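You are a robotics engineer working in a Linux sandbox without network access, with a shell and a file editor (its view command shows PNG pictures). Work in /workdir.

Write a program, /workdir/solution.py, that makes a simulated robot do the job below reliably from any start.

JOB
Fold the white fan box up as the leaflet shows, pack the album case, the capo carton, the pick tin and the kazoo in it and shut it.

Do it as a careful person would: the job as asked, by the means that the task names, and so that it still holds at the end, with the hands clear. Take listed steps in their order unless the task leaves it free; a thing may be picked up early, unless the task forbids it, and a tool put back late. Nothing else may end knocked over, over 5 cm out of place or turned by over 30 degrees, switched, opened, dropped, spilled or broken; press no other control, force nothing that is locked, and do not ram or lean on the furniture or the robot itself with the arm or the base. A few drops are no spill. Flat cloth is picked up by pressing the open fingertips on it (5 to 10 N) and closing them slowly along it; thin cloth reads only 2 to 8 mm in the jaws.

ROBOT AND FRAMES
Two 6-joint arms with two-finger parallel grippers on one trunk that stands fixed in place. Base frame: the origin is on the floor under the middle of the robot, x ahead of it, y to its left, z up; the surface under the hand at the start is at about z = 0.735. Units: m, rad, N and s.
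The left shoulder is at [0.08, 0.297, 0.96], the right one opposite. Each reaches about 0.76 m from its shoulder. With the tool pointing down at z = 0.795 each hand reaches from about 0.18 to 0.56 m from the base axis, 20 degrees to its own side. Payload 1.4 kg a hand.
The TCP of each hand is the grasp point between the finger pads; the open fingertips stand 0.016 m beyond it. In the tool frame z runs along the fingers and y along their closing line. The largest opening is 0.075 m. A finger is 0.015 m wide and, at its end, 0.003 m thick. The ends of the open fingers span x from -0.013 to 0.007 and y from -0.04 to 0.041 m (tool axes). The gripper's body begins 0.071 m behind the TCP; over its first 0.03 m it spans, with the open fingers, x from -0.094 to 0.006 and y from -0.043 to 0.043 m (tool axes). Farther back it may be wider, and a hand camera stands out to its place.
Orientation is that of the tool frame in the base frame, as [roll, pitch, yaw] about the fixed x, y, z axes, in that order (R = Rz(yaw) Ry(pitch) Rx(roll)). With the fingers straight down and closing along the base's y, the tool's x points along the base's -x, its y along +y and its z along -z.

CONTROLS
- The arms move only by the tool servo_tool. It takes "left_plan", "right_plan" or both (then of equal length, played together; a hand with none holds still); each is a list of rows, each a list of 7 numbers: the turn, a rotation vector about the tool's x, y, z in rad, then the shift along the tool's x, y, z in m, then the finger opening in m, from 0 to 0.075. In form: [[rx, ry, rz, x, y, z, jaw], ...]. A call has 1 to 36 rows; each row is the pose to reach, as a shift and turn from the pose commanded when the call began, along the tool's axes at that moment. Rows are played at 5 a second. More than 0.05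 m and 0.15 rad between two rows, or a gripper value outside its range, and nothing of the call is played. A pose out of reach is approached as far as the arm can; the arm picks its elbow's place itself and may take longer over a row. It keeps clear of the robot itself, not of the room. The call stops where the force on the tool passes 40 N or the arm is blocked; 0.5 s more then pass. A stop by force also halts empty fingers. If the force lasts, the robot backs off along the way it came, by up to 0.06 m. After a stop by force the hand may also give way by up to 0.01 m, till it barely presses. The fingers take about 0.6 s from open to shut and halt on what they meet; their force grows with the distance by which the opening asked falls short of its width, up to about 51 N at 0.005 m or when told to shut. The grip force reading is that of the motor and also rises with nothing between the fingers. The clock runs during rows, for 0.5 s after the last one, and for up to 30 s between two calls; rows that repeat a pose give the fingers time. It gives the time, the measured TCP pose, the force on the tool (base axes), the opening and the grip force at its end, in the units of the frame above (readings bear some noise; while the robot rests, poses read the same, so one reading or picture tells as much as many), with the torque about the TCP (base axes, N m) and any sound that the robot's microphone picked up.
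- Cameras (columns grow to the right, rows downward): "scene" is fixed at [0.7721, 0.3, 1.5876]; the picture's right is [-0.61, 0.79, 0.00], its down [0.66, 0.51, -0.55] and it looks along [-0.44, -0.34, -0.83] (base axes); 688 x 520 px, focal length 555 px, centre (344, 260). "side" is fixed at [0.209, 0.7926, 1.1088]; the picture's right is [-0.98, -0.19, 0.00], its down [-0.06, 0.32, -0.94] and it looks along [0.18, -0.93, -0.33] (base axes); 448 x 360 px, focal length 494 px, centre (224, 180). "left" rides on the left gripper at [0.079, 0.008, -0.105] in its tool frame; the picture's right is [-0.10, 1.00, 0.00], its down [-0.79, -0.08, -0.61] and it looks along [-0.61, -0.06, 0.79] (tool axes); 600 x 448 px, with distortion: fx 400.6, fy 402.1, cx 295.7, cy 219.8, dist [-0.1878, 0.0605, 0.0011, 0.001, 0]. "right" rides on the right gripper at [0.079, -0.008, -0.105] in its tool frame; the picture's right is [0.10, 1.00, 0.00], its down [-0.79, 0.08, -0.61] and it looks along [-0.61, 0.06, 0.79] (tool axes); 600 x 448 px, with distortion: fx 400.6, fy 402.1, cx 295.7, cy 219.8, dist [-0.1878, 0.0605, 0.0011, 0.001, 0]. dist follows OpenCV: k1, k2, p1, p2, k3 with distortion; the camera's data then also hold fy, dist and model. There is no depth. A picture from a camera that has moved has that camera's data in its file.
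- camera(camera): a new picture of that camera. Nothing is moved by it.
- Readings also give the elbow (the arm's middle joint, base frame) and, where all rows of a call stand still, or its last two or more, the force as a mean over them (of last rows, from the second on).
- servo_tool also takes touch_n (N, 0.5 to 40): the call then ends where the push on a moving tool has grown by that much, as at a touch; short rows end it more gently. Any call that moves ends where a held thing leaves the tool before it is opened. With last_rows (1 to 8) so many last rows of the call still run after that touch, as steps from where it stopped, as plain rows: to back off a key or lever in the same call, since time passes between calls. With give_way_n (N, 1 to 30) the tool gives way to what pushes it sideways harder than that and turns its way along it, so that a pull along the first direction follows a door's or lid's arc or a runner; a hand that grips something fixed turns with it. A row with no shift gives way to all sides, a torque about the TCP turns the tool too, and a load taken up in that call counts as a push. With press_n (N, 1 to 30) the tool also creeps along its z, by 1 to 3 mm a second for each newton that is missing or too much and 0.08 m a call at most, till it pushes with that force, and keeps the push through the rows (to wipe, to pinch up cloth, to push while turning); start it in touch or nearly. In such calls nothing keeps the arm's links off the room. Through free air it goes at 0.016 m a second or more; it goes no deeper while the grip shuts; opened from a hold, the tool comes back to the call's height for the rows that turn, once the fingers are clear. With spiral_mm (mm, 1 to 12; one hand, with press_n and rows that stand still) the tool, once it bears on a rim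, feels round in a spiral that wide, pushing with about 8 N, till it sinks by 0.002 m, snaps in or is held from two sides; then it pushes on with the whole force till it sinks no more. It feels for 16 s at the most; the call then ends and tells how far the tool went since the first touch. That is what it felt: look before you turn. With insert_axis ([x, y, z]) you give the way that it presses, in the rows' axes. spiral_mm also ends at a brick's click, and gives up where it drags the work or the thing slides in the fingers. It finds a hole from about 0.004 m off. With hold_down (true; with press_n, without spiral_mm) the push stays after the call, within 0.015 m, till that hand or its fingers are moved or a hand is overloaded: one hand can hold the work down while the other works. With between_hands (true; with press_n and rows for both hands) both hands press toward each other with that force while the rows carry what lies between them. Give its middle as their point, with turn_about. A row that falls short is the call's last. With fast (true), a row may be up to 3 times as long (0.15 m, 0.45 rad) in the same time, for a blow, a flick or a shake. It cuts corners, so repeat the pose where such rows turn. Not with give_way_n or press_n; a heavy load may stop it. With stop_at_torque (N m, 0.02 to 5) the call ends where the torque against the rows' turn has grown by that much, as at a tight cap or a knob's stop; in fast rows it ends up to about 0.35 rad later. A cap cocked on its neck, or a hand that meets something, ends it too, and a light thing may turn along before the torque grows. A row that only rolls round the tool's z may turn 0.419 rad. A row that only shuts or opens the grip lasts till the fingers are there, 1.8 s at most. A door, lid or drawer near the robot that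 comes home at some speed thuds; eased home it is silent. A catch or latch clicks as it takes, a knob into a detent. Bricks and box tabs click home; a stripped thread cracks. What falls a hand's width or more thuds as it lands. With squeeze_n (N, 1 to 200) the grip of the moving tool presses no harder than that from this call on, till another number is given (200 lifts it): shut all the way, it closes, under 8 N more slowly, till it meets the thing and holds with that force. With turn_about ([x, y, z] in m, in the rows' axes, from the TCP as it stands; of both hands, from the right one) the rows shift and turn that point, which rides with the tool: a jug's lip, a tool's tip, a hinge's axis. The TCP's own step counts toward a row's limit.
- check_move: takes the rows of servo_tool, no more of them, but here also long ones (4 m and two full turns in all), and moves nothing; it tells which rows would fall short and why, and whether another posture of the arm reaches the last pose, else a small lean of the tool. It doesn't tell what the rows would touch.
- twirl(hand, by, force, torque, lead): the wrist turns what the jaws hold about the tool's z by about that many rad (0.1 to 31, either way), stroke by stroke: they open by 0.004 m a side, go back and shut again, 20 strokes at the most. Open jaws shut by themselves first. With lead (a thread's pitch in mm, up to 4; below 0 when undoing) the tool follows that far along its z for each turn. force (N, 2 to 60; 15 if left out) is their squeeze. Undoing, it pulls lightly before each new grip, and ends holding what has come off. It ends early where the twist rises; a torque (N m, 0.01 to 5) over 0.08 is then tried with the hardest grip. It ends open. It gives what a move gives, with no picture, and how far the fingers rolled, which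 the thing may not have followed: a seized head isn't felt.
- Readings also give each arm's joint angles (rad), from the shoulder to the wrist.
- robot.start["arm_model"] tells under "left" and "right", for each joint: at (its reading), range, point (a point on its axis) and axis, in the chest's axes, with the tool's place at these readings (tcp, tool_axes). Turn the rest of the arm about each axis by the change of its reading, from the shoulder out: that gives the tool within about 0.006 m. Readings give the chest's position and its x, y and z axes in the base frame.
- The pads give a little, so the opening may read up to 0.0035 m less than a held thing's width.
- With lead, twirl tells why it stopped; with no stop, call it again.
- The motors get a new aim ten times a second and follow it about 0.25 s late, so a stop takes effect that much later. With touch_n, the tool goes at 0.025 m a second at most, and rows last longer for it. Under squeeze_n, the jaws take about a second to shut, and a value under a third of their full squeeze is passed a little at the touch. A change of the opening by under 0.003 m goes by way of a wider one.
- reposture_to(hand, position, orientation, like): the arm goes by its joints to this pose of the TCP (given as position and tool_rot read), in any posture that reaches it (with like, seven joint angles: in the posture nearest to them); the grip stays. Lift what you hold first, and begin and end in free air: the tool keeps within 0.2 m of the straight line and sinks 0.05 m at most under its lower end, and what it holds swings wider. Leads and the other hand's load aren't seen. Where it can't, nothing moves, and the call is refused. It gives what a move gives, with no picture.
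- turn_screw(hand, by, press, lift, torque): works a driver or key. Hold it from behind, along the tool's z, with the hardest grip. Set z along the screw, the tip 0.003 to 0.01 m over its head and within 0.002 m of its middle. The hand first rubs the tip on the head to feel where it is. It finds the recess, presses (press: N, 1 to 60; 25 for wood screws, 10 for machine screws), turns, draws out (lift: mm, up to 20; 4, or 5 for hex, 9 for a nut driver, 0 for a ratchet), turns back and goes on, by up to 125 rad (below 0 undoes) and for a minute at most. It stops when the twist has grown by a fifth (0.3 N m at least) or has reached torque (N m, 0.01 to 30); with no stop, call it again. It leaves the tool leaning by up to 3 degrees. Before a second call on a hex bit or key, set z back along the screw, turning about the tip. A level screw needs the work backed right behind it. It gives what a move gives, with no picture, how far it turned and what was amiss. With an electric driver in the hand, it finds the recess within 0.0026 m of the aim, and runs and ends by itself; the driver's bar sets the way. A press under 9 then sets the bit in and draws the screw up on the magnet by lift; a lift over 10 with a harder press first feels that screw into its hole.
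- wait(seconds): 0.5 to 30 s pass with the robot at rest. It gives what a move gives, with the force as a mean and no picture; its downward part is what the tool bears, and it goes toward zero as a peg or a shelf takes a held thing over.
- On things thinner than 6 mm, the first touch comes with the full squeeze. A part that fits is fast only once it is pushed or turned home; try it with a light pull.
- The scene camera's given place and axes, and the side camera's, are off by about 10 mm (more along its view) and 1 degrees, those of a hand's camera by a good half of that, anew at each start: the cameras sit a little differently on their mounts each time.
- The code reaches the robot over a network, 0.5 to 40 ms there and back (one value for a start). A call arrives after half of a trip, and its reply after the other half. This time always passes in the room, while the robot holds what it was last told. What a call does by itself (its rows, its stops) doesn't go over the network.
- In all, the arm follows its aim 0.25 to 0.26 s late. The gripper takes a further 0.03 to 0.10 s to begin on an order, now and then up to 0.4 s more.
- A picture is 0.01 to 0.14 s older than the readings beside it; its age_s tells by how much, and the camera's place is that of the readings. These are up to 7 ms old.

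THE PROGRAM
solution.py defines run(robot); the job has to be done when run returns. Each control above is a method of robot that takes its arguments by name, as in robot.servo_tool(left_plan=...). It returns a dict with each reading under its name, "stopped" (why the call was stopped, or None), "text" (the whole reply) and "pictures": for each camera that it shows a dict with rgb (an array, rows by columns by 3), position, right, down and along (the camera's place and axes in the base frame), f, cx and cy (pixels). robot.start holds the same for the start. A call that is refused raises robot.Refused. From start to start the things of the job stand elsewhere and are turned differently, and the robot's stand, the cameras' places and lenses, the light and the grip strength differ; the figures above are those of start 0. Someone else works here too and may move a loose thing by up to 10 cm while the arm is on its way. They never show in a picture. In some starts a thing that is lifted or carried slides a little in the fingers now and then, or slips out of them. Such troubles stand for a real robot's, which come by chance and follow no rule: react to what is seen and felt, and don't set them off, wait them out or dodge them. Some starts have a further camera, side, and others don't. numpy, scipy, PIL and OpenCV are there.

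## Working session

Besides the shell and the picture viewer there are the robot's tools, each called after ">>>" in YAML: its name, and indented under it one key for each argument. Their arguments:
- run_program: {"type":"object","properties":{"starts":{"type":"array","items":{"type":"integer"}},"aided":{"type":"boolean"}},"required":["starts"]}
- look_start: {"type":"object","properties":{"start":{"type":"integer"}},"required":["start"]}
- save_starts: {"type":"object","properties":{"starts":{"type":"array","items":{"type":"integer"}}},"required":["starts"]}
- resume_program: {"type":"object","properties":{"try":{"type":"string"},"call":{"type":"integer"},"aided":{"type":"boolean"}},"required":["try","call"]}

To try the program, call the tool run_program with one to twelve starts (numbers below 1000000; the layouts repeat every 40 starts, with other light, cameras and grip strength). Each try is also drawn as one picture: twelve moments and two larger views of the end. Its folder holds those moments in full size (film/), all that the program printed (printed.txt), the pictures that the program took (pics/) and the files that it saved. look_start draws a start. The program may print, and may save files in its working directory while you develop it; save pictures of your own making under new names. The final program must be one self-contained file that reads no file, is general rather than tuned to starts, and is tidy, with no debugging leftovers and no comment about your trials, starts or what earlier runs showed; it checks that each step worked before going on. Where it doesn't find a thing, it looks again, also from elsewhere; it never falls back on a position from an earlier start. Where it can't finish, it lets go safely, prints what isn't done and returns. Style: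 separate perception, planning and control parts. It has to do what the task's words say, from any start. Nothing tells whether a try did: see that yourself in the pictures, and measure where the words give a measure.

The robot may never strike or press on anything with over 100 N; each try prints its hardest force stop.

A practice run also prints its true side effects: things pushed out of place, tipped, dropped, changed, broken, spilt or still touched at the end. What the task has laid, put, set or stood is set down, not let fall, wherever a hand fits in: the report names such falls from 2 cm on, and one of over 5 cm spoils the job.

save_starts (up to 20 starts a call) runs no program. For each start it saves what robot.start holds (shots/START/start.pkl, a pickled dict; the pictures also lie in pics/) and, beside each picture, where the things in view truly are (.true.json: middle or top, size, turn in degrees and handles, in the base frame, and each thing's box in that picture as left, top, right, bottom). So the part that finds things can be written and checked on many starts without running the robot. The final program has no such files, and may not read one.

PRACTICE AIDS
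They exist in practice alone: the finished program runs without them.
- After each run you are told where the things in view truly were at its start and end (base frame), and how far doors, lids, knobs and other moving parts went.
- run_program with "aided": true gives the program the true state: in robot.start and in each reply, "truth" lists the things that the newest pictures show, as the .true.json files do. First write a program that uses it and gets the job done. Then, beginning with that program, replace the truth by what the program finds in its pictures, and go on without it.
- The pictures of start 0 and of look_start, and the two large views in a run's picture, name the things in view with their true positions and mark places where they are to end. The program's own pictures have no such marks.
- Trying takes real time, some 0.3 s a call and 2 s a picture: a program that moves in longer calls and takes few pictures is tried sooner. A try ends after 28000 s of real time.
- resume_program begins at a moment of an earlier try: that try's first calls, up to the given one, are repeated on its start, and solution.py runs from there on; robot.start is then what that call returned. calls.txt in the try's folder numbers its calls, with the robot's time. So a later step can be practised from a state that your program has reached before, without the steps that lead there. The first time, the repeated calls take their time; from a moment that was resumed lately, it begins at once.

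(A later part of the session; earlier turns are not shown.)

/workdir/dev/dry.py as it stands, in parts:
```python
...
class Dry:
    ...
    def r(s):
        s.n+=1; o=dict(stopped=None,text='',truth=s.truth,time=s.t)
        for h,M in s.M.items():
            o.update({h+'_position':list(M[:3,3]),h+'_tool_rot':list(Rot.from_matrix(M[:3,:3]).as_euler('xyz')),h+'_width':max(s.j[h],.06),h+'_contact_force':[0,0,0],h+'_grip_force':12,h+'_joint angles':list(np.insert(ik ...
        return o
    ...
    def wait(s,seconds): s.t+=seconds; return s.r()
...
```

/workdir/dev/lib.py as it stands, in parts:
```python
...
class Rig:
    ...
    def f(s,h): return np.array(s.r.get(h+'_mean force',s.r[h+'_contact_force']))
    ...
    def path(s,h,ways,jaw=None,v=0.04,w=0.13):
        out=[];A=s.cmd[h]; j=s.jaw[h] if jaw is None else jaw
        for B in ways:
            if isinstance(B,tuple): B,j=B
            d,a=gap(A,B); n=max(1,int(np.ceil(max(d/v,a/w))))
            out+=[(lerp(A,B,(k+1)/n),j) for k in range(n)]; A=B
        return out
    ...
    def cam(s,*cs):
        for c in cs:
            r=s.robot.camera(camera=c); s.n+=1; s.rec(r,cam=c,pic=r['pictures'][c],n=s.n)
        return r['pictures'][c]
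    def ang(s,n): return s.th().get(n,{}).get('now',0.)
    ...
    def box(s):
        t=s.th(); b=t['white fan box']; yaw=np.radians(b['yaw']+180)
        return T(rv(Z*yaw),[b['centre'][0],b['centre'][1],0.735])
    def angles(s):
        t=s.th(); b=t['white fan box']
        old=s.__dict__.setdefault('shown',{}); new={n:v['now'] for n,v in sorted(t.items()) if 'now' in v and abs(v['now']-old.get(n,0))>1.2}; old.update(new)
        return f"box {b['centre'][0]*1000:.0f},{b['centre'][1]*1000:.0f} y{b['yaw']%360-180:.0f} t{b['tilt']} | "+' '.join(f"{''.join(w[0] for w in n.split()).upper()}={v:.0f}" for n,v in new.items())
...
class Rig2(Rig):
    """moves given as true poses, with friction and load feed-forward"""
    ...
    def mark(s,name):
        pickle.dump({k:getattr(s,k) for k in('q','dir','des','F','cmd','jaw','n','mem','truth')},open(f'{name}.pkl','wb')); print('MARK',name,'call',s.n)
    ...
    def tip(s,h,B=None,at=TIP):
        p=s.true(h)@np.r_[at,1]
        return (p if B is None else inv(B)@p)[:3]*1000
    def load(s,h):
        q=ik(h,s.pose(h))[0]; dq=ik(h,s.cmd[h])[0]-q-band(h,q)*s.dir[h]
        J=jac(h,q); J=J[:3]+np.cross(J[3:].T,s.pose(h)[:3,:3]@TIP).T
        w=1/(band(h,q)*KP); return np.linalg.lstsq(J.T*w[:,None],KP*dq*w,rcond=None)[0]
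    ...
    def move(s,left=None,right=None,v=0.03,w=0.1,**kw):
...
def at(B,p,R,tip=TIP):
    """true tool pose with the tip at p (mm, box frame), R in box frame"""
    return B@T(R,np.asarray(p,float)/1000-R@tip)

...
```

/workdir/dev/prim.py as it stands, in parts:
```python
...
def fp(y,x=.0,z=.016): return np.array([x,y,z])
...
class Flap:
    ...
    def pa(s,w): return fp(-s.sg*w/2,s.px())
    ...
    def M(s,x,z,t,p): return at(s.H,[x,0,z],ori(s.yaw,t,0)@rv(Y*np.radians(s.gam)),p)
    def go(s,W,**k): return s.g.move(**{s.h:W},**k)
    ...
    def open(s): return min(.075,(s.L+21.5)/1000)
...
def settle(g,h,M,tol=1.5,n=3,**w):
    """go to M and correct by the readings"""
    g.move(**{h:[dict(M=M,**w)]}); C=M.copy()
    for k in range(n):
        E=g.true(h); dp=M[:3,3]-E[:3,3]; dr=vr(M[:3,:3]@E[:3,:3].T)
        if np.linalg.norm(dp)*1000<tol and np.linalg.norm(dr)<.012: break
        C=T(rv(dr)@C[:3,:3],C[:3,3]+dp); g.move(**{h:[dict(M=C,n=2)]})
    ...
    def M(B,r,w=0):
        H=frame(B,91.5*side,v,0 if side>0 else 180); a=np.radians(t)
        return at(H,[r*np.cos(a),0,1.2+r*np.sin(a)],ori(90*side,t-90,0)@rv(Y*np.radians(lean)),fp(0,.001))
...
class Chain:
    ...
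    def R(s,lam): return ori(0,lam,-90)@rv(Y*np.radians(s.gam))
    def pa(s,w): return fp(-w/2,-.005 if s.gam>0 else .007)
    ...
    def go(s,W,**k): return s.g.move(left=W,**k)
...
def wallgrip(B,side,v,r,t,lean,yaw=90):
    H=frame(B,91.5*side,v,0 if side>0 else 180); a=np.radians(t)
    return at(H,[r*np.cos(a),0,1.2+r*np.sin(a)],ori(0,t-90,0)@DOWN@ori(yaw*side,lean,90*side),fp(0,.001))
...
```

>>> resume_program:
  try: "043_start0"
  call: 131
  aided: true

```text
start 0: the program ran to its end; ended at 375 s after 14 calls; force stops 0; side effects: none; picture: runs/044_start0/film.png
truly, at the start (base frame, m): white fan box middle [0.335, -0.064, 0.736], turned -172.0 degrees; album case middle [0.357, 0.255, 0.754], turned -84.0 degrees; white fan box inside top [0.335, -0.066, 0.738], turned -172.0 degrees; capo carton middle [0.432, 0.265, 0.755], turned -81.0 degrees; pick tin middle [0.279, 0.245, 0.753], turned -87.0 degrees; kazoo middle [0.501, 0.274, 0.756], turned -86.0 degrees; white fan box right side middle [0.218, -0.081, 0.736], turned to 0.0 degrees (shut 90.0, open 0.0); white fan box front wall middle [0.32, 0.043, 0.736], turned to -0.0 degrees (shut 90.0, open 0.0); white fan box right front ear middle [0.203, 0.026, 0.736], turned to -0.0 degrees (shut 90.0, open 0.0); white fan box wall top middle [0.316, 0.073, 0.736], turned to -0.0 degrees (shut 90.0, open 0.0); white fan box inner wall middle [0.312, 0.102, 0.736], turned to 0.0 degrees (shut 90.0, open 0.0); white fan box right back ear middle [0.233, -0.187, 0.736], turned to 0.0 degrees (shut 90.0, open 0.0); white fan box back wall middle [0.35, -0.171, 0.736], turned to -0.0 degrees (shut 90.0, open 0.0); white fan box left side middle [0.452, -0.048, 0.736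], turned to 0.0 degrees (shut 90.0, open 0.0); white fan box left front ear middle [0.437, 0.059, 0.736], turned to -0.0 degrees (shut 90.0, open 0.0); goods board middle [0.39, 0.259, 0.739], turned -82.0 degrees
truly, at the end (base frame, m): white fan box middle [0.415, -0.134, 0.736], turned 176.0 degrees; album case middle [0.357, 0.255, 0.754], turned -84.0 degrees; white fan box inside top [0.415, -0.135, 0.738], turned 176.0 degrees; capo carton middle [0.432, 0.265, 0.755], turned -81.0 degrees; pick tin middle [0.279, 0.245, 0.753], turned -87.0 degrees; kazoo middle [0.501, 0.274, 0.756], turned -86.0 degrees; white fan box right back ear middle [0.348, -0.211, 0.762], turned to 81.8 degrees (shut 90.0, open 0.0); white fan box right side middle [0.325, -0.127, 0.763], turned to 91.6 degrees (shut 90.0, open 0.0); white fan box left side middle [0.506, -0.14, 0.763], turned to 91.1 degrees (shut 90.0, open 0.0); white fan box back wall middle [0.407, -0.242, 0.737], turned to 0.0 degrees (shut 90.0, open 0.0); white fan box wall top middle [0.421, -0.055, 0.791], turned to 69.8 degrees (shut 90.0, open 0.0); white fan box inner wall middle [0.421, -0.06, 0.766], turned to 107.2 degrees (shut 90.0, open 0.0); white fan box front wall middle [0.422, -0.052, 0.763], turned to 89.7 degrees (shut 90.0, open 0.0); white fan box right front ear middle [0.36, -0.051, 0.762], turned to 89.6 degrees (shut 90.0, open 0.0); white fan box left back ear middle [0.471, -0.219, 0.762], turned to 84.1 degrees (shut 90.0, open 0.0); white fan box right lid wing middle [0.292, -0.34, 0.737], turned to 0.4 degrees (shut 90.0, open 0.0)
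truly, parts that move: white fan box right side turns from 90 (shut) to 0 (open) degrees: 0 at the start, 0 to 91.6 on the way, 91.6 at the end; white fan box front wall turns from 90 (shut) to 0 (open) degrees: -0 at the start, -0 to 90 on the way, 89.7 at the end; white fan box right front ear turns from 90 (shut) to 0 (open) degrees: -0 at the start, -0 to 89.6 on the way, 89.6 at the end; white fan box wall top turns from 90 (shut) to 0 (open) degrees: -0 at the start, -0 to 71.2 on the way, 69.8 at the end; white fan box inner wall turns from 90 (shut) to 0 (open) degrees: 0 at the start, 0 to 109.7 on the way, 107.2 at the end; white fan box right back ear turns from 90 (shut) to 0 (open) degrees: 0 at the start, 0 to 81.9 on the way, 81.8 at the end; white fan box back wall turns from 90 (shut) to 0 (open) degrees: -0 at the start, -0.5 to 1.1 on the way, 0 at the end; white fan box left side turns from 90 (shut) to 0 (open) degrees: 0 at the start, 0 to 91.6 on the way, 91.1 at the end
0.0022 [69.7, 108.6, 88.3, 88.9, 89.8]
[69.7, 108.6, 88.3, 91.5, 89.8]
[69.7, 108.4, 89.2, 91.5, 89.8]
2 [97.8 50.2 43. ] [69.7, 108.1, 91.4, 91.5, 89.8]
4 [97.  49.9 43.7] [69.7, 107.9, 91.4, 91.5, 89.8]
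7 [94.1 51.5 43.5] [69.8, 107.6, 91.6, 91.6, 89.7]
[69.8, 107.2, 91.2, 91.6, 89.7]
[69.8, 107.2, 91.1, 91.6, 89.7] box 415,-134 y-4 t0 | FW=90 IW=107 LBE=84 LFE=90 LS=91 RBE=82 RFE=90 RS=92 WT=70
MARK locked call 145
```

```bash
cd /workdir; cat dev/mont.py; python3 dev/mont.py 2 700 runs/043_start0/pics/175_left.png runs/044_start0/pics/*scene.png; ls runs/044_start0/pics
```

```text
import sys,glob,cv2,numpy as np
def mont(ims,cols,w,out='/workdir/dev/v/a.png',labels=None):
    h=int(w*0.755); t=[]
    for k,i in enumerate(ims):
        i=cv2.resize(i,(w,h),interpolation=cv2.INTER_AREA if i.shape[1]>w else cv2.INTER_CUBIC)
        if labels: cv2.putText(i,labels[k],(4,16),0,0.5,(0,255,255),1,cv2.LINE_AA)
        t.append(i)
    while len(t)%cols: t.append(np.zeros_like(t[0]))
    cv2.imwrite(out,np.vstack([np.hstack(t[r:r+cols]) for r in range(0,len(t),cols)]))
if __name__=='__main__':
    cols,w=int(sys.argv[1]),int(sys.argv[2]); fs=sys.argv[3:]
    mont([cv2.imread(f) for f in fs],cols,w,labels=[f.split('/')[-1][:-4] for f in fs])
177_left.json
177_left.png
192_scene.json
192_scene.png
```

View /workdir/dev/v/a.png

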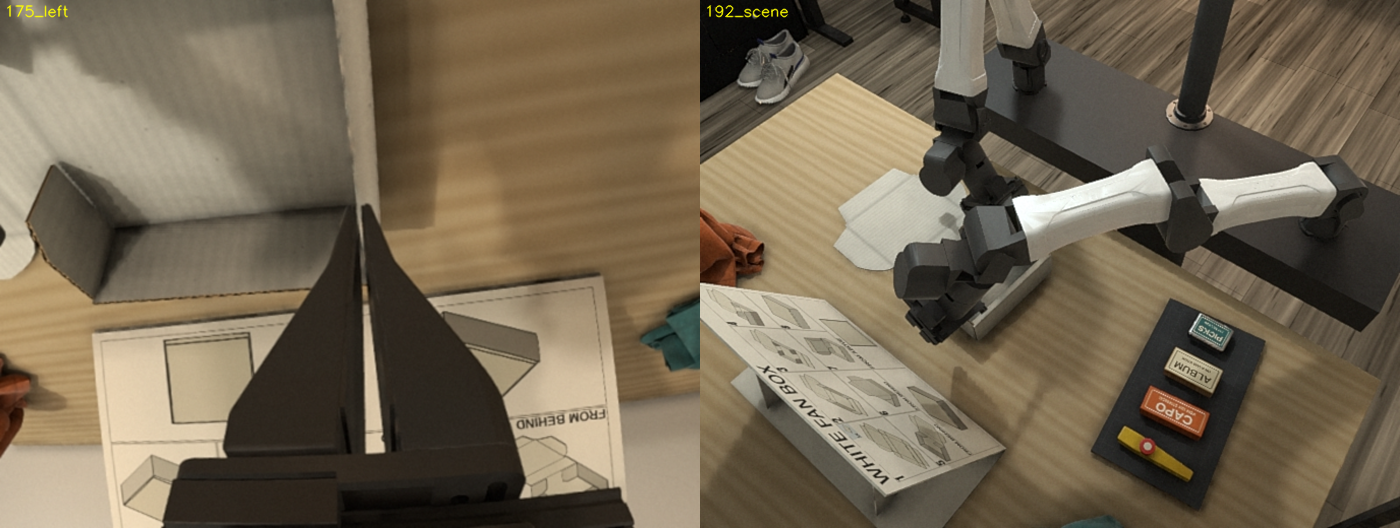

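```bash
cd /workdir; cat > solution.py <<'E'
import sys; sys.path.insert(0,'/workdir/dev')
from prim import *
@guarded
def run(robot,G):
    g=Rig2(robot,'/workdir/runs/044_start0/locked.pkl'); G.append(g); B=g.mem['B']; Rb=B[:3,:3]
    def A():
        a=[g.ang(k) for k in('front wall','wall top','inner wall','left side','right side')]; c=np.radians(np.cumsum(a[:3]))
        return a,'tab v %.1f z %.1f'%(81.5+np.cos(c)@[53,7,53.5],1.5+np.sin(c)@[53,7,53.5]),'w %.1f'%(g.r['left_width']*1000),g.r['left_grip_force']
    c=Chain(g,B,-18,0); z=c.pa(0)
    c.go([dict(M=c.M(77.5,80,0,z),jaw=.03),c.M(77.5,14,0,z)]); print(A())
    for j in(.015,.012,.0115,.011,.0105,.010,.0095,.009,.0085,.008,.0075,.007,.006,.004):
        c.go([dict(jaw=j,n=4)]); print(j,A())
    for j in(.008,.009,.0095,.010,.0105,.011,.012,.02):
        c.go([dict(jaw=j,n=4)]); print(j,A())
    g.mark('locked')
E
python3 dev/dry.py 0 runs/044_start0/locked.pkl
```

```text
dry ok 24 calls 31 s
```

>>> resume_program:
  try: "044_start0"
  call: 145
  aided: true

```text
start 0: the program ran to its end; ended at 408 s after 23 calls; force stops 0; side effects: fan box right back ear is still touched; fan box inner is still touched; picture: runs/045_start0/film.png
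truly, at the start (base frame, m): white fan box middle [0.335, -0.064, 0.736], turned -172.0 degrees; album case middle [0.357, 0.255, 0.754], turned -84.0 degrees; white fan box inside top [0.335, -0.066, 0.738], turned -172.0 degrees; capo carton middle [0.432, 0.265, 0.755], turned -81.0 degrees; pick tin middle [0.279, 0.245, 0.753], turned -87.0 degrees; kazoo middle [0.501, 0.274, 0.756], turned -86.0 degrees; white fan box right side middle [0.218, -0.081, 0.736], turned to 0.0 degrees (shut 90.0, open 0.0); white fan box front wall middle [0.32, 0.043, 0.736], turned to -0.0 degrees (shut 90.0, open 0.0); white fan box right front ear middle [0.203, 0.026, 0.736], turned to -0.0 degrees (shut 90.0, open 0.0); white fan box wall top middle [0.316, 0.073, 0.736], turned to -0.0 degrees (shut 90.0, open 0.0); white fan box inner wall middle [0.312, 0.102, 0.736], turned to 0.0 degrees (shut 90.0, open 0.0); white fan box right back ear middle [0.233, -0.187, 0.736], turned to 0.0 degrees (shut 90.0, open 0.0); white fan box back wall middle [0.35, -0.171, 0.736], turned to -0.0 degrees (shut 90.0, open 0.0); white fan box left side middle [0.452, -0.048, 0.736], turned to 0.0 degrees (shut 90.0, open 0.0); white fan box left front ear middle [0.437, 0.059, 0.736], turned to -0.0 degrees (shut 90.0, open 0.0); goods board middle [0.39, 0.259, 0.739], turned -82.0 degrees
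truly, at the end (base frame, m): white fan box middle [0.414, -0.107, 0.736], turned -179.0 degrees; album case middle [0.357, 0.255, 0.754], turned -84.0 degrees; white fan box inside top [0.414, -0.108, 0.738], turned -179.0 degrees; capo carton middle [0.432, 0.265, 0.755], turned -81.0 degrees; pick tin middle [0.279, 0.245, 0.753], turned -87.0 degrees; kazoo middle [0.501, 0.274, 0.756], turned -86.0 degrees; white fan box inner wall middle [0.413, -0.033, 0.766], turned to 106.0 degrees (shut 90.0, open 0.0); white fan box front wall middle [0.413, -0.025, 0.763], turned to 89.6 degrees (shut 90.0, open 0.0); white fan box right back ear middle [0.345, -0.205, 0.764], turned to 49.1 degrees (shut 90.0, open 0.0); white fan box wall top middle [0.413, -0.028, 0.791], turned to 69.8 degrees (shut 90.0, open 0.0); white fan box right side middle [0.322, -0.108, 0.763], turned to 88.3 degrees (shut 90.0, open 0.0); white fan box left front ear middle [0.476, -0.028, 0.764], turned to 89.6 degrees (shut 90.0, open 0.0); white fan box right front ear middle [0.35, -0.029, 0.764], turned to 89.6 degrees (shut 90.0, open 0.0); white fan box left side middle [0.506, -0.106, 0.763], turned to 88.3 degrees (shut 90.0, open 0.0); white fan box back wall middle [0.415, -0.215, 0.736], turned to -0.0 degrees (shut 90.0, open 0.0); white fan box left back ear middle [0.478, -0.187, 0.764], turned to 84.1 degrees (shut 90.0, open 0.0)
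truly, parts that move: white fan box right side turns from 90 (shut) to 0 (open) degrees: 0 at the start, 0 to 91.6 on the way, 88.3 at the end; white fan box front wall turns from 90 (shut) to 0 (open) degrees: -0 at the start, -0 to 89.8 on the way, 89.6 at the end; white fan box right front ear turns from 90 (shut) to 0 (open) degrees: -0 at the start, -0 to 89.6 on the way, 89.6 at the end; white fan box wall top turns from 90 (shut) to 0 (open) degrees: -0 at the start, -0 to 70.4 on the way, 69.8 at the end; white fan box inner wall turns from 90 (shut) to 0 (open) degrees: 0 at the start, 0 to 108.6 on the way, 106 at the end; white fan box right back ear turns from 90 (shut) to 0 (open) degrees: 0 at the start, 0 to 81.8 on the way, 49.1 at the end; white fan box back wall turns from 90 (shut) to 0 (open) degrees: -0 at the start, -0 to 1.1 on the way, -0 at the end; white fan box left side turns from 90 (shut) to 0 (open) degrees: 0 at the start, 0 to 91.6 on the way, 88.3 at the end
([89.7, 70.4, 106.6, 90.8, 91.5], 'tab v 72.1 z 3.5', 'w 30.5', 0.1)
0.015 ([89.7, 70.0, 106.9, 90.6, 91.5], 'tab v 72.0 z 3.5', 'w 15.4', 0.7)
0.012 ([89.7, 69.8, 107.0, 90.4, 91.4], 'tab v 72.0 z 3.6', 'w 11.3', 0.0)
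0.0115 ([89.7, 69.8, 107.0, 90.4, 91.3], 'tab v 72.0 z 3.6', 'w 11.3', 0.1)
0.011 ([89.7, 69.8, 107.0, 90.3, 91.3], 'tab v 72.0 z 3.6', 'w 11.3', 0.0)
0.0105 ([89.7, 69.8, 106.9, 90.2, 91.1], 'tab v 71.9 z 3.6', 'w 10.3', 0.1)
0.01 ([89.7, 69.8, 106.9, 90.1, 90.9], 'tab v 71.9 z 3.6', 'w 10.3', 0.1)
0.0095 ([89.7, 69.8, 106.8, 90.0, 90.7], 'tab v 71.8 z 3.6', 'w 10.3', 0.1)
0.009 ([89.7, 69.8, 106.8, 89.8, 90.5], 'tab v 71.8 z 3.6', 'w 10.3', 0.2)
0.0085 ([89.7, 69.9, 106.7, 89.7, 90.2], 'tab v 71.8 z 3.6', 'w 8.4', 0.1)
0.008 ([89.7, 69.9, 106.6, 89.6, 90.0], 'tab v 71.7 z 3.6', 'w 8.4', 0.1)
0.0075 ([89.6, 69.8, 106.5, 89.4, 89.8], 'tab v 71.5 z 3.6', 'w 8.4', 0.0)
0.007 ([89.6, 69.8, 106.5, 89.3, 89.6], 'tab v 71.5 z 3.6', 'w 8.4', 0.1)
0.006 ([89.6, 69.9, 106.4, 89.2, 89.5], 'tab v 71.5 z 3.6', 'w 5.7', 0.1)
0.004 ([89.6, 69.8, 106.4, 89.1, 89.3], 'tab v 71.4 z 3.6', 'w 3.2', 0.0)
0.008 ([89.6, 69.9, 106.3, 89.0, 89.1], 'tab v 71.4 z 3.6', 'w 8.4', 0.1)
0.009 ([89.6, 69.8, 106.3, 88.8, 88.9], 'tab v 71.3 z 3.6', 'w 8.4', 0.2)
0.0095 ([89.6, 69.8, 106.2, 88.7, 88.7], 'tab v 71.2 z 3.6', 'w 8.4', 0.3)
0.01 ([89.6, 69.8, 106.2, 88.6, 88.5], 'tab v 71.2 z 3.6', 'w 8.4', 0.1)
0.0105 ([89.6, 69.9, 106.1, 88.5, 88.4], 'tab v 71.2 z 3.6', 'w 10.3', 0.0)
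0.011 ([89.6, 69.9, 106.0, 88.4, 88.3], 'tab v 71.1 z 3.6', 'w 10.3', 0.0)
0.012 ([89.6, 69.8, 106.0, 88.3, 88.3], 'tab v 71.0 z 3.6', 'w 11.6', 0.0)
0.02 ([89.6, 69.8, 106.0, 88.3, 88.3], 'tab v 71.0 z 3.6', 'w 19.4', 0.0)
MARK locked call 168
```

```bash
cd /workdir; tail -5 runs/044_start0/calls.txt | cut -c1-200; echo; sed -n '144,149p' runs/045_start0/calls.txt | cut -c1-300; python3 - <<'E'
import sys; sys.path.insert(0,'dev')
from prim import *
L=pickle.load(open('runs/045_start0/log.pkl','rb'))
d=pickle.load(open('runs/044_start0/locked.pkl','rb')); print(d['mem']['B'], d['des']['left'], d['cmd']['left'])
for l in L[:3]:
    print(l['r']['left_position'],l['r']['left_tool_rot'],l['cmd']['left'][:3,3],l['r']['left_contact_force'],[ (t['centre'],t['yaw']) for t in l['truth'] if t['name']=='white fan box'])
L=pickle.load(open('runs/044_start0/log.pkl','rb'))
for l in L[-5:]:
    r=l['r']; print(r.get('left_position'),r.get('left_tool_rot'),l['cmd']['left'][:3,3],[ (t['centre'],t['yaw']) for t in l['truth'] if t['name']=='white fan box'])
E
```

```text
141 368.1 s servo_tool
142 370.6 s wait
143 372.3 s servo_tool
144 374.9 s wait
145 374.9 s camera

144 374.9 s wait
145 374.9 s camera
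146 377.3 s servo_tool
147 378.8 s servo_tool
148 380.2 s servo_tool
149 381.5 s servo_tool
[[ 0.9976  0.0698  0.      0.415 ]
 [-0.0698  0.9976  0.     -0.134 ]
 [ 0.      0.      1.      0.735 ]
 [ 0.      0.      0.      1.    ]] [[-0.9497  0.0947  0.2986  0.5285]
 [-0.0455  0.9013 -0.4307 -0.0904]
 [-0.31   -0.4226 -0.8517  0.8458]
 [ 0.      0.      0.      1.    ]] [[-0.942   0.1564  0.2969  0.5294]
 [-0.0061  0.8767 -0.4811 -0.102 ]
 [-0.3355 -0.455  -0.8249  0.8417]
 [ 0.      0.      0.      1.    ]]
[0.4309, -0.084, 0.8128] [-3.042, 0.389, 3.061] [ 0.414  -0.0657  0.7548] [0.4, -0.4, 18.0] [([0.415, -0.134, 0.736], 176.0)]
[0.4319, -0.0807, 0.8108] [-3.054, 0.403, 3.061] [ 0.414  -0.0657  0.7548] [-1.6, 1.6, 16.4] [([0.416, -0.136, 0.736], 176.0)]
[0.4201, -0.0728, 0.7616] [-3.089, 0.339, 3.046] [ 0.414  -0.0657  0.7548] [0.6, -0.6, 0.9] [([0.413, -0.112, 0.737], 180.0)]
[0.5267, -0.1021, 0.8363] [-2.648, 0.328, -3.136] [ 0.5294 -0.102   0.8417] [([0.415, -0.133, 0.737], 176.0)]
[0.5269, -0.102, 0.8362] [-2.648, 0.328, -3.136] [ 0.5294 -0.102   0.8417] [([0.415, -0.134, 0.737], 176.0)]
[0.5272, -0.1021, 0.8367] [-2.648, 0.33, -3.136] [ 0.5294 -0.102   0.8417] [([0.415, -0.134, 0.736], 176.0)]
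[0.5276, -0.1022, 0.8373] [-2.648, 0.332, -3.135] [ 0.5294 -0.102   0.8417] [([0.415, -0.134, 0.736], 176.0)]
[0.5276, -0.1022, 0.8373] [-2.648, 0.332, -3.135] [ 0.5294 -0.102   0.8417] [([0.415, -0.134, 0.736], 176.0)]
```

View /workdir/runs/045_start0/film.png

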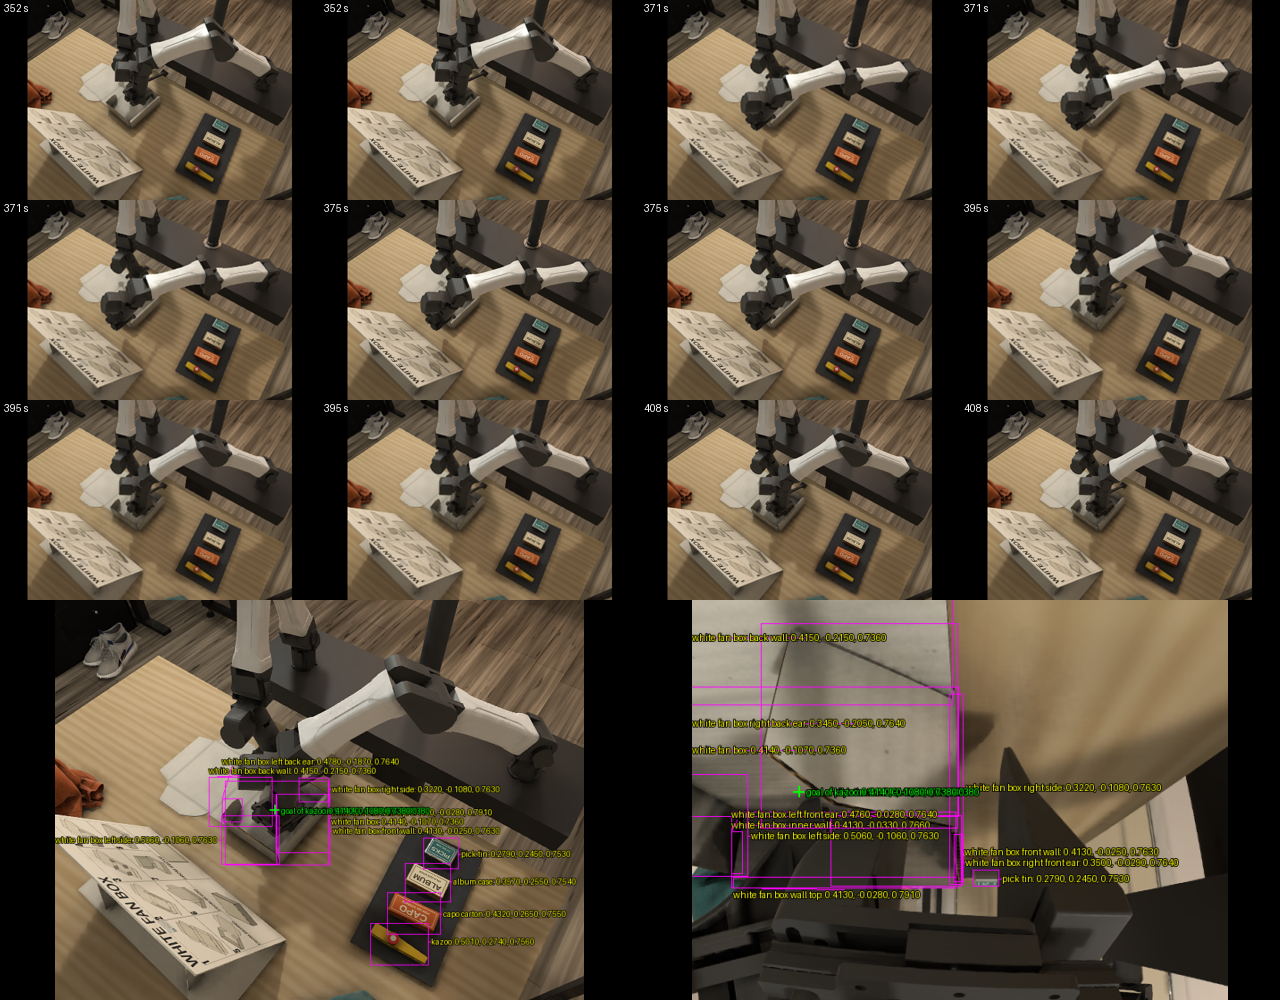

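```bash
cd /workdir
cat > solution.py <<'E'
import sys; sys.path.insert(0,'/workdir/dev')
from prim import *
@guarded
def run(robot,G):
    g=Rig2(robot,'/workdir/runs/044_start0/locked.pkl'); G.append(g); B=g.mem['B']; Rb=B[:3,:3]
    def A():
        a=[g.ang(k) for k in('front wall','wall top','inner wall','left side','right side')]; c=np.radians(np.cumsum(a[:3]))
        return ' '.join(map(str,a))+' tab v %.1f z %.1f'%(81.5+np.cos(c)@[53,7,53.5],1.5+np.sin(c)@[53,7,53.5])+' w %.1f gf %.0f fz %.0f'%(g.r['left_width']*1000,g.r['left_grip_force'],g.f('left')[2])
    c=Chain(g,B,-18,0); z=c.pa(0)
    settle(g,'left',c.M(77.5,80,0,z),jaw=.03); c.go([dict(M=c.M(77.5,14,0,z),v=.015)]); print(A(),g.tip('left',B,z))
    g.mark('around')
    for j in(.015,.011,.010,.009,.0085,.008,.0075,.007,.0065,.006,.005,.004):
        c.go([dict(jaw=j,n=4)]); print(j,A())
    for j in(.007,.008,.009,.010,.012,.02):
        c.go([dict(jaw=j,n=4)]); print(j,A())
    g.mark('locked')
E
python3 dev/dry.py 0 runs/044_start0/locked.pkl
```

```text
dry ok 21 calls 27 s
```

>>> resume_program:
  try: "044_start0"
  call: 145
  aided: true

```text
start 0: the program ran to its end; ended at 408 s after 23 calls; force stops 0; side effects: none; picture: runs/046_start0/film.png
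truly, at the start (base frame, m): white fan box middle [0.335, -0.064, 0.736], turned -172.0 degrees; album case middle [0.357, 0.255, 0.754], turned -84.0 degrees; white fan box inside top [0.335, -0.066, 0.738], turned -172.0 degrees; capo carton middle [0.432, 0.265, 0.755], turned -81.0 degrees; pick tin middle [0.279, 0.245, 0.753], turned -87.0 degrees; kazoo middle [0.501, 0.274, 0.756], turned -86.0 degrees; white fan box right side middle [0.218, -0.081, 0.736], turned to 0.0 degrees (shut 90.0, open 0.0); white fan box front wall middle [0.32, 0.043, 0.736], turned to -0.0 degrees (shut 90.0, open 0.0); white fan box right front ear middle [0.203, 0.026, 0.736], turned to -0.0 degrees (shut 90.0, open 0.0); white fan box wall top middle [0.316, 0.073, 0.736], turned to -0.0 degrees (shut 90.0, open 0.0); white fan box inner wall middle [0.312, 0.102, 0.736], turned to 0.0 degrees (shut 90.0, open 0.0); white fan box right back ear middle [0.233, -0.187, 0.736], turned to 0.0 degrees (shut 90.0, open 0.0); white fan box back wall middle [0.35, -0.171, 0.736], turned to -0.0 degrees (shut 90.0, open 0.0); white fan box left side middle [0.452, -0.048, 0.736], turned to 0.0 degrees (shut 90.0, open 0.0); white fan box left front ear middle [0.437, 0.059, 0.736], turned to -0.0 degrees (shut 90.0, open 0.0); goods board middle [0.39, 0.259, 0.739], turned -82.0 degrees
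truly, at the end (base frame, m): white fan box middle [0.415, -0.136, 0.736], turned 175.0 degrees; album case middle [0.357, 0.255, 0.754], turned -84.0 degrees; capo carton middle [0.432, 0.265, 0.755], turned -81.0 degrees; pick tin middle [0.279, 0.245, 0.753], turned -87.0 degrees; kazoo middle [0.501, 0.274, 0.756], turned -86.0 degrees; white fan box front wall middle [0.421, -0.054, 0.763], turned to 89.6 degrees (shut 90.0, open 0.0); white fan box inner wall middle [0.421, -0.061, 0.765], turned to 101.6 degrees (shut 90.0, open 0.0); white fan box wall top middle [0.421, -0.057, 0.79], turned to 77.4 degrees (shut 90.0, open 0.0); white fan box right back ear middle [0.346, -0.213, 0.764], turned to 81.6 degrees (shut 90.0, open 0.0); white fan box right side middle [0.323, -0.128, 0.763], turned to 88.6 degrees (shut 90.0, open 0.0); white fan box right front ear middle [0.359, -0.052, 0.764], turned to 89.6 degrees (shut 90.0, open 0.0); white fan box left front ear middle [0.484, -0.062, 0.764], turned to 89.6 degrees (shut 90.0, open 0.0); white fan box back wall middle [0.406, -0.244, 0.736], turned to 0.0 degrees (shut 90.0, open 0.0); white fan box left side middle [0.507, -0.143, 0.763], turned to 88.6 degrees (shut 90.0, open 0.0); white fan box left back ear middle [0.471, -0.222, 0.764], turned to 84.1 degrees (shut 90.0, open 0.0); white fan box right lid wing middle [0.291, -0.341, 0.737], turned to 0.4 degrees (shut 90.0, open 0.0)
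truly, parts that move: white fan box right side turns from 90 (shut) to 0 (open) degrees: 0 at the start, 0 to 91.6 on the way, 88.6 at the end; white fan box front wall turns from 90 (shut) to 0 (open) degrees: -0 at the start, -0 to 89.8 on the way, 89.6 at the end; white fan box right front ear turns from 90 (shut) to 0 (open) degrees: -0 at the start, -0 to 89.7 on the way, 89.6 at the end; white fan box wall top turns from 90 (shut) to 0 (open) degrees: -0 at the start, -0 to 77.6 on the way, 77.4 at the end; white fan box inner wall turns from 90 (shut) to 0 (open) degrees: 0 at the start, 0 to 107.2 on the way, 101.6 at the end; white fan box right back ear turns from 90 (shut) to 0 (open) degrees: 0 at the start, 0 to 81.8 on the way, 81.6 at the end; white fan box back wall turns from 90 (shut) to 0 (open) degrees: -0 at the start, -0 to -0 on the way, 0 at the end; white fan box left side turns from 90 (shut) to 0 (open) degrees: 0 at the start, 0 to 91.1 on the way, 88.6 at the end
89.7 69.8 107.2 91.1 91.6 tab v 72.1 z 3.5 w 30.5 gf 0 fz 1 [-3.2 77.2 11.1]
MARK around call 150
0.015 89.7 69.8 107.2 91.1 91.6 tab v 72.1 z 3.5 w 15.4 gf 0 fz 1
0.011 89.7 74.3 104.7 88.9 88.7 tab v 73.8 z 2.9 w 11.1 gf 0 fz 1
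0.01 89.7 74.8 104.3 88.8 88.5 tab v 73.9 z 2.9 w 10.3 gf 1 fz 1
0.009 89.8 76.4 103.9 88.5 88.5 tab v 75.0 z 2.7 w 9.5 gf 2 fz 1
0.0085 89.8 76.7 103.6 88.6 88.6 tab v 75.0 z 2.6 w 8.6 gf 30 fz 1
0.008 89.8 76.7 103.6 88.6 88.6 tab v 75.0 z 2.6 w 8.6 gf 30 fz 2
0.0075 89.8 76.7 103.6 88.6 88.6 tab v 75.0 z 2.6 w 8.6 gf 30 fz 2
0.007 89.8 76.7 103.6 88.6 88.6 tab v 75.0 z 2.6 w 8.6 gf 30 fz 2
0.0065 89.8 76.7 103.6 88.6 88.6 tab v 75.0 z 2.6 w 8.6 gf 30 fz 2
0.006 89.8 76.7 103.6 88.6 88.6 tab v 75.0 z 2.6 w 8.6 gf 30 fz 2
0.005 89.8 76.7 103.7 88.6 88.6 tab v 75.1 z 2.6 w 8.6 gf 36 fz 2
0.004 89.8 76.7 103.7 88.6 88.6 tab v 75.1 z 2.6 w 8.6 gf 36 fz 2
0.007 89.8 76.7 103.7 88.6 88.6 tab v 75.1 z 2.6 w 8.6 gf 37 fz 2
0.008 89.8 76.7 103.7 88.6 88.6 tab v 75.1 z 2.6 w 8.6 gf 37 fz 2
0.009 89.7 77.6 102.7 88.6 88.6 tab v 74.9 z 2.5 w 9.5 gf 3 fz 1
0.01 89.7 77.6 102.7 88.6 88.6 tab v 74.9 z 2.5 w 9.5 gf 3 fz 2
0.012 89.6 77.4 101.6 88.6 88.6 tab v 73.7 z 2.6 w 12.4 gf 0 fz 1
0.02 89.6 77.4 101.6 88.6 88.6 tab v 73.7 z 2.6 w 20.5 gf 0 fz 0
MARK locked call 168
```

```bash
cd /workdir; cat > solution.py <<'E'
import sys; sys.path.insert(0,'/workdir/dev')
from prim import *
@guarded
def run(robot,G):
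    g=Rig2(robot,'/workdir/runs/046_start0/locked.pkl'); G.append(g); B=g.box(); Rb=B[:3,:3]
    def A():
        a=[g.ang(k) for k in('front wall','wall top','inner wall','left side','right side')]; c=np.radians(np.cumsum(a[:3]))
        return ' '.join(map(str,a))+' tab v %.1f z %.1f'%(81.5+np.cos(c)@[53,7,53.5],1.5+np.sin(c)@[53,7,53.5])+' w %.1f gf %.0f fz %.0f'%(g.r['left_width']*1000,g.r['left_grip_force'],g.f('left')[2])
    c=Chain(g,B,-18,0); z=c.pa(0)
    c.go([dict(jaw=.03,n=2),c.M(77.5,85,0,z)])
    settle(g,'left',c.M(76,70,0,z),jaw=.002)
    for f in(8,16,24):
        c.go([dict(M=c.M(76,56,0,z),F=[0,0,-f],at=z,n=5)]); print('press',f,A(),g.tip('left',B,z))
    c.go([dict(F=[0,0,0],n=5),c.M(76,90,0,z)]); print(A()); g.mark('pressed')
    g.move(right=[dict(M=wallgrip(B,-1,-40,16,90,33),jaw=0,n=6)],squeeze_n=200); print(g.r['right_width'],A())
    g.move(right=[dict(M=wallgrip(B,-1,-40,16,93,33),F=[0,0,-6],n=3)]); print(A())
    c=Chain(g,B,-20,0); R=c.R(25); p=fp(0,.007); L=lambda u,z:at(B,[u,50,z],R,p)
    settle(g,'left',L(110,85)); g.move(left=[L(110,42),dict(M=L(97,42),n=3)]); print(A())
    for f in(2,4,7):
        g.move(left=[dict(F=Rb@[-f,0,0],n=4)]); g.wait(1); print(f,g.tip('left',B,p),A())
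    g.move(left=[dict(M=L(108,42),F=[0,0,0]),L(108,95)]); g.wait(2); print(A())
    g.move(right=[dict(F=[0,0,0],n=2),dict(jaw=.035,n=3)]); g.wait(2)
    g.cam('scene'); print(A(),g.angles()); g.mem['B']=g.box(); g.mark('locked')
E
python3 dev/dry.py 0 runs/046_start0/locked.pkl
```

```text
dry ok 22 calls 29 s
```

>>> resume_program:
  try: "046_start0"
  call: 168
  aided: true

```text
start 0: the program ran to its end; ended at 447 s after 27 calls; force stops 0; side effects: none; picture: runs/047_start0/film.png
truly, at the start (base frame, m): white fan box middle [0.335, -0.064, 0.736], turned -172.0 degrees; album case middle [0.357, 0.255, 0.754], turned -84.0 degrees; white fan box inside top [0.335, -0.066, 0.738], turned -172.0 degrees; capo carton middle [0.432, 0.265, 0.755], turned -81.0 degrees; pick tin middle [0.279, 0.245, 0.753], turned -87.0 degrees; kazoo middle [0.501, 0.274, 0.756], turned -86.0 degrees; white fan box right side middle [0.218, -0.081, 0.736], turned to 0.0 degrees (shut 90.0, open 0.0); white fan box front wall middle [0.32, 0.043, 0.736], turned to -0.0 degrees (shut 90.0, open 0.0); white fan box right front ear middle [0.203, 0.026, 0.736], turned to -0.0 degrees (shut 90.0, open 0.0); white fan box wall top middle [0.316, 0.073, 0.736], turned to -0.0 degrees (shut 90.0, open 0.0); white fan box inner wall middle [0.312, 0.102, 0.736], turned to 0.0 degrees (shut 90.0, open 0.0); white fan box right back ear middle [0.233, -0.187, 0.736], turned to 0.0 degrees (shut 90.0, open 0.0); white fan box back wall middle [0.35, -0.171, 0.736], turned to -0.0 degrees (shut 90.0, open 0.0); white fan box left side middle [0.452, -0.048, 0.736], turned to 0.0 degrees (shut 90.0, open 0.0); white fan box left front ear middle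 [0.437, 0.059, 0.736], turned to -0.0 degrees (shut 90.0, open 0.0); goods board middle [0.39, 0.259, 0.739], turned -82.0 degrees
truly, at the end (base frame, m): white fan box middle [0.415, -0.135, 0.736], turned 176.0 degrees; album case middle [0.357, 0.255, 0.754], turned -84.0 degrees; capo carton middle [0.432, 0.265, 0.755], turned -81.0 degrees; pick tin middle [0.279, 0.245, 0.753], turned -87.0 degrees; kazoo middle [0.501, 0.274, 0.756], turned -86.0 degrees; white fan box right back ear middle [0.347, -0.213, 0.762], turned to 81.6 degrees (shut 90.0, open 0.0); white fan box right side middle [0.324, -0.129, 0.763], turned to 91.4 degrees (shut 90.0, open 0.0); white fan box left side middle [0.505, -0.141, 0.763], turned to 91.4 degrees (shut 90.0, open 0.0); white fan box left front ear middle [0.481, -0.061, 0.762], turned to 89.6 degrees (shut 90.0, open 0.0); white fan box back wall middle [0.407, -0.243, 0.737], turned to 0.0 degrees (shut 90.0, open 0.0); white fan box right front ear middle [0.359, -0.053, 0.762], turned to 89.6 degrees (shut 90.0, open 0.0); white fan box wall top middle [0.42, -0.057, 0.79], turned to 82.9 degrees (shut 90.0, open 0.0); white fan box inner wall middle [0.42, -0.06, 0.764], turned to 96.2 degrees (shut 90.0, open 0.0); white fan box front wall middle [0.42, -0.053, 0.763], turned to 89.5 degrees (shut 90.0, open 0.0); white fan box left back ear middle [0.471, -0.22, 0.762], turned to 84.1 degrees (shut 90.0, open 0.0); white fan box right lid wing middle [0.293, -0.342, 0.737], turned to 0.4 degrees (shut 90.0, open 0.0)
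truly, parts that move: white fan box right side turns from 90 (shut) to 0 (open) degrees: 0 at the start, 0 to 91.6 on the way, 91.4 at the end; white fan box front wall turns from 90 (shut) to 0 (open) degrees: -0 at the start, -0 to 89.8 on the way, 89.5 at the end; white fan box right front ear turns from 90 (shut) to 0 (open) degrees: -0 at the start, -0 to 89.7 on the way, 89.6 at the end; white fan box wall top turns from 90 (shut) to 0 (open) degrees: -0 at the start, -0 to 83 on the way, 82.9 at the end; white fan box inner wall turns from 90 (shut) to 0 (open) degrees: 0 at the start, 0 to 107.2 on the way, 96.2 at the end; white fan box right back ear turns from 90 (shut) to 0 (open) degrees: 0 at the start, 0 to 81.8 on the way, 81.6 at the end; white fan box back wall turns from 90 (shut) to 0 (open) degrees: -0 at the start, -0 to 0.2 on the way, 0 at the end; white fan box left side turns from 90 (shut) to 0 (open) degrees: 0 at the start, 0 to 91.5 on the way, 91.4 at the end
  * heard: click, click
press 8 89.6 80.7 98.4 88.7 88.7 tab v 73.8 z 2.2 w 3.0 gf 0 fz 13 [-5.8 77.4 59.8]
press 16 89.6 80.7 98.4 88.7 88.7 tab v 73.8 z 2.2 w 2.7 gf 0 fz 22 [-4.9 78.5 58.8]
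press 24 89.5 82.7 96.4 88.8 88.8 tab v 73.7 z 2.0 w 2.7 gf 0 fz 27 [-6.1 78.  55.4]
89.5 83.0 96.2 88.8 88.8 tab v 73.8 z 1.9 w 2.7 gf 0 fz 0
MARK pressed call 177
0.0022 89.5 82.9 96.2 88.8 91.3 tab v 73.7 z 1.9 w 2.7 gf 0 fz -1
89.5 82.9 96.2 88.8 91.5 tab v 73.7 z 1.9 w 2.7 gf 0 fz -1
89.5 82.9 96.2 88.9 91.5 tab v 73.7 z 1.9 w 2.7 gf 0 fz -2
2 [96.9 50.5 42.1] 89.5 82.9 96.2 88.9 91.5 tab v 73.7 z 1.9 w 2.7 gf 0 fz -1
4 [94.  50.9 42.3] 89.5 82.9 96.2 91.1 91.5 tab v 73.7 z 1.9 w 2.7 gf 0 fz -0
7 [92.7 50.1 42.7] 89.5 82.9 96.2 91.5 91.5 tab v 73.7 z 1.9 w 2.7 gf 0 fz 1
89.5 82.9 96.2 91.4 91.5 tab v 73.7 z 1.9 w 2.7 gf 0 fz -0
89.5 82.9 96.2 91.4 91.4 tab v 73.7 z 1.9 w 2.7 gf 0 fz -0 box 415,-135 y-4 t0 | FW=90 IW=96 LBE=84 LFE=90 LS=91 RBE=82 RFE=90 RS=91 WT=83
MARK locked call 195
```

```bash
cd /workdir
cat runs/032_start0/solution.py | tail -8; cat runs/032_start0/printed.txt | cut -c1-150; cat runs/034_start0/solution.py | tail -8;  cat runs/034_start0/printed.txt | cut -c1-150
```

```text
    g=Rig2(robot,'/workdir/runs/029_start0/placed.pkl'); B=g.mem['B']
    np.set_printoptions(precision=1)
    try:
        fold(g,'right',(91.5,-20,0),53.5,90,'left side')
        g.mem['B']=B=g.box(); g.mark('far')
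        fold(g,'right',(-91.5,-20,180),53.5,-90,'right side',-20)
        g.mem['B']=g.box(); g.mark('near')
    finally: g.save()
box [0.381, -0.142, 0.736] y-173.0 t0 | 
  squeeze: w=67.8 gf=8.8 A[-23.4   0.3   0.8] B[44.4 -0.3 -0.1] f=[ 6.9  0.6 18.8] 2.4
  top: w=56.7 gf=0.1 A[-11.    0.5   3.5] B[40.1 -0.1 28.1] f=[ 4.4 -0.1 14.6] 11.4
box [0.372, -0.143, 0.736] y-173.0 t0 | LS=11
  grip: w=64.5 gf=10.8 A[-11.5   2.1   1.1] B[53.   2.4 -0.5] f=[ 5.   1.2 13.6] 12.3
  top: w=48.9 gf=13.2 A[-3.   3.9  5.6] B[34.1  3.3 37.4] f=[-0.2  0.4 11.6] 46.0
box [0.364, -0.145, 0.737] y-172.0 t0 | LS=22
  grip: w=58.6 gf=4.9 A[-9.7  2.   1.1] B[48.9  2.2 -0.5] f=[ 3.6  1.1 11.3] 22.2
  top: w=45.6 gf=4.3 A[-1.3  3.6  5.5] B[33.2  3.1 35.3] f=[ 0.6 -0.4 12.3] 65.8
box [0.359, -0.147, 0.736] y-172.0 t0 | LS=35
  grip: w=49.1 gf=3.7 A[-6.7  3.4  1.5] B[42.4  3.4  0.4] f=[2.9 0.6 9. ] 36.3
  lean: w=38.9 gf=6.2 A[-1.1  3.8  2.7] B[36.6  3.5 12.4] f=[ 1.3  1.  10.6] 55.9
  pinch: w=2.4 gf=31.5 A[2.  1.4 3.9] B[4.2 1.4 4.6] f=[2.4 0.1 4.3] 108.1
  over: w=3.5 gf=37.0 A[-4.4  1.3  8.8] B[-2.   1.3 11.4] f=[ 1.9  3.7 14.1] 130.1
  held: w=3.0 gf=34.2 A[-4.8  1.8  8.1] B[-2.7  1.8 10.3] f=[ 1.5  1.1 12.2] 131.4
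box [0.358, -0.149, 0.737] y-171.0 t0 | LS=78
MARK far call 35
box [0.358, -0.149, 0.737] y-171.0 t0 | LS=78
numpy/linalg/_linalg.py:2431: RuntimeWarning: invalid v
  r = _umath_linalg.det(a, signature=signature)
Traceback (most recent call last):
  File "solution.py", line 9, in run
    fold(g,'right',(-91.5,-20,180),53.5,-90,'right side',-20)
    ~~~~^^^^^^^^^^^^^^^^^^^^^^^^^^^^^^^^^^^^^^^^^^^^^^^^^^^^^
  File "/workdir/dev/prim.py", line 67, in fold
    f.start() if t<5 else f.stroke(t)
                          ~~~~~~~~^^^
  File "/workdir/dev/prim.py", line 53, in stroke
    s.grip(t0,G,N,P); s.swing(t0,-4,G,N,P,range(4,45,4),(12,1))
    ~~~~~~^^^^^^^^^^
  File "/workdir/dev/prim.py", line 50, in grip
    s.go([dict(M=s.M(-11,50,-1,s.pa(w)),jaw=w,F=[0,0,0]),s.M(-11,8,-1,s.pa(w)),dict(M=s.M(-11,2,-1,s.pa(w)),F=[0,0,-N],at=s.pa(w)),dict(M=s.M(-5,2,-1,
    ~~~~^^^^^^^^^^^^^^^^^^^^^^^^^^^^^^^^^^^^^^^^^^^^^^^^^^^^^^^^^^^^^^^^^^^^^^^^^^^^^^^^^^^^^^^^^^^^^^^^^^^^^^^^^^^^^^^^^^^^^^^^^^^^^^^^^^^^^^^^^^^^^^
  File "/workdir/dev/prim.py", line 13, in go
    def go(s,W,**k): return s.g.move(**{s.h:W},**k)
                            ~~~~~~~~^^^^^^^^^^^^^^^
  File "/workdir/dev/lib.py", line 135, in move
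    d,a=gap(last[h],plans[h][k][0]); dq=np.abs(ik(h,last[h])[0]-ik(h,plans[h][k][0])[0])*[1,1,1,.7,.7,.5]; m=max(m,int(np.ceil(max(d/0.048,a/0.145,dq.
        ~~~^^^^^^^^^^^^^^^^^^^^^^^^
  File "/workdir/dev/lib.py", line 7, in gap
    def gap(A,B): return np.linalg.norm(B[:3,3]-A[:3,3]),np.linalg.norm(vr(A[:3,:3].T@B[:3,:3]))
                                                                        ~~^^^^^^^^^^^^^^^^^^^^^
  File "/workdir/dev/kin.py", line 10, in vr
    def vr(R): return Rot.from_matrix(R).as_rotvec()
                      ~~~~~~~~~~~~~~~^^^
  File "scipy/spatial/transform/_rotation.pyx", line 1159, in scipy.spatial.transform._rotation.Rotation.from_matrix
numpy.linalg.LinAlgError: SVD did not converge
from prim import *
@guarded
def run(robot,G):
    g=Rig2(robot,'/workdir/runs/032_start0/far.pkl'); G.append(g); B=g.mem['B']
    carry(g,"right",B,place(.395,-.12,-8),t=88)
    g.move(right=[at(g.box(),[0,-20,110],ori(90))])
    fold(g,'right',(-91.5,-20,180),53.5,-90,'right side',-20)
    g.mem['B']=g.box(); g.mark('near')
  carry w 0.0022
  carried [ 392.2 -120.6  735. ] -7.55979365522153
box [0.389, -0.12, 0.737] y174.0 t0 | LS=78 RBE=0 RS=1
  squeeze: w=67.2 gf=13.7 A[-21.7  -0.8   2.6] B[45.4 -0.   1.1] f=[ 7.8  0.  19.2] 1.3
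  top: w=51.3 gf=0.0 A[-10.3  -0.2   2.7] B[36.1  0.5 24.5] f=[ 3.   0.5 15.1] 11.8
box [0.395, -0.12, 0.736] y173.0 t0 | LS=77 RBE=0 RLW=1 RS=12
  grip: w=57.2 gf=6.0 A[-5.4  4.3  3.1] B[51.8  4.4  1.6] f=[ 5.3  0.2 15. ] 12.0
  top: w=47.8 gf=10.3 A[0.1 5.4 4. ] B[36.4  5.5 35.1] f=[ 2.9  2.  11.4] 52.1
box [0.398, -0.119, 0.737] y173.0 t0 | LS=77 RBE=0 RLW=1 RS=26
  grip: w=52.7 gf=6.8 A[-4.7  2.9  3.3] B[47.9  3.   2. ] f=[ 1.8  0.  12.5] 26.3
  top: w=44.0 gf=7.1 A[-0.9  4.4  3. ] B[32.6  4.5 31.5] f=[ 3.4  2.2 12.1] 69.7
box [0.399, -0.119, 0.736] y172.0 t0 | LS=77 RBE=0 RLW=0 RS=37
  grip: w=47.0 gf=3.9 A[-6.2  3.3  3.4] B[40.7  3.3  2.3] f=[ 3.1  1.4 15.5] 37.5
  lean: w=21.9 gf=2.6 A[-1.8  3.   3.6] B[19.5  3.2  8.5] f=[ 1.1  1.7 13.7] 80.4
  pinch: w=2.4 gf=31.2 A[2.7 2.7 3.1] B[4.9 2.7 3.8] f=[ 2.7 -0.6  7.4] 107.9
  over: w=3.0 gf=35.5 A[-8.4  3.2 13.5] B[-6.3  3.2 15.7] f=[5.4 1.6 9.9] 127.8
  held: w=2.7 gf=34.4 A[-9.6  2.8 10.9] B[-7.7  2.8 12.8] f=[3.4 0.2 8.5] 129.0
box [0.4, -0.118, 0.737] y173.0 t0 | LS=76 L=0 RBE=-1 RLW=0 RS=76
MARK near call 63
```

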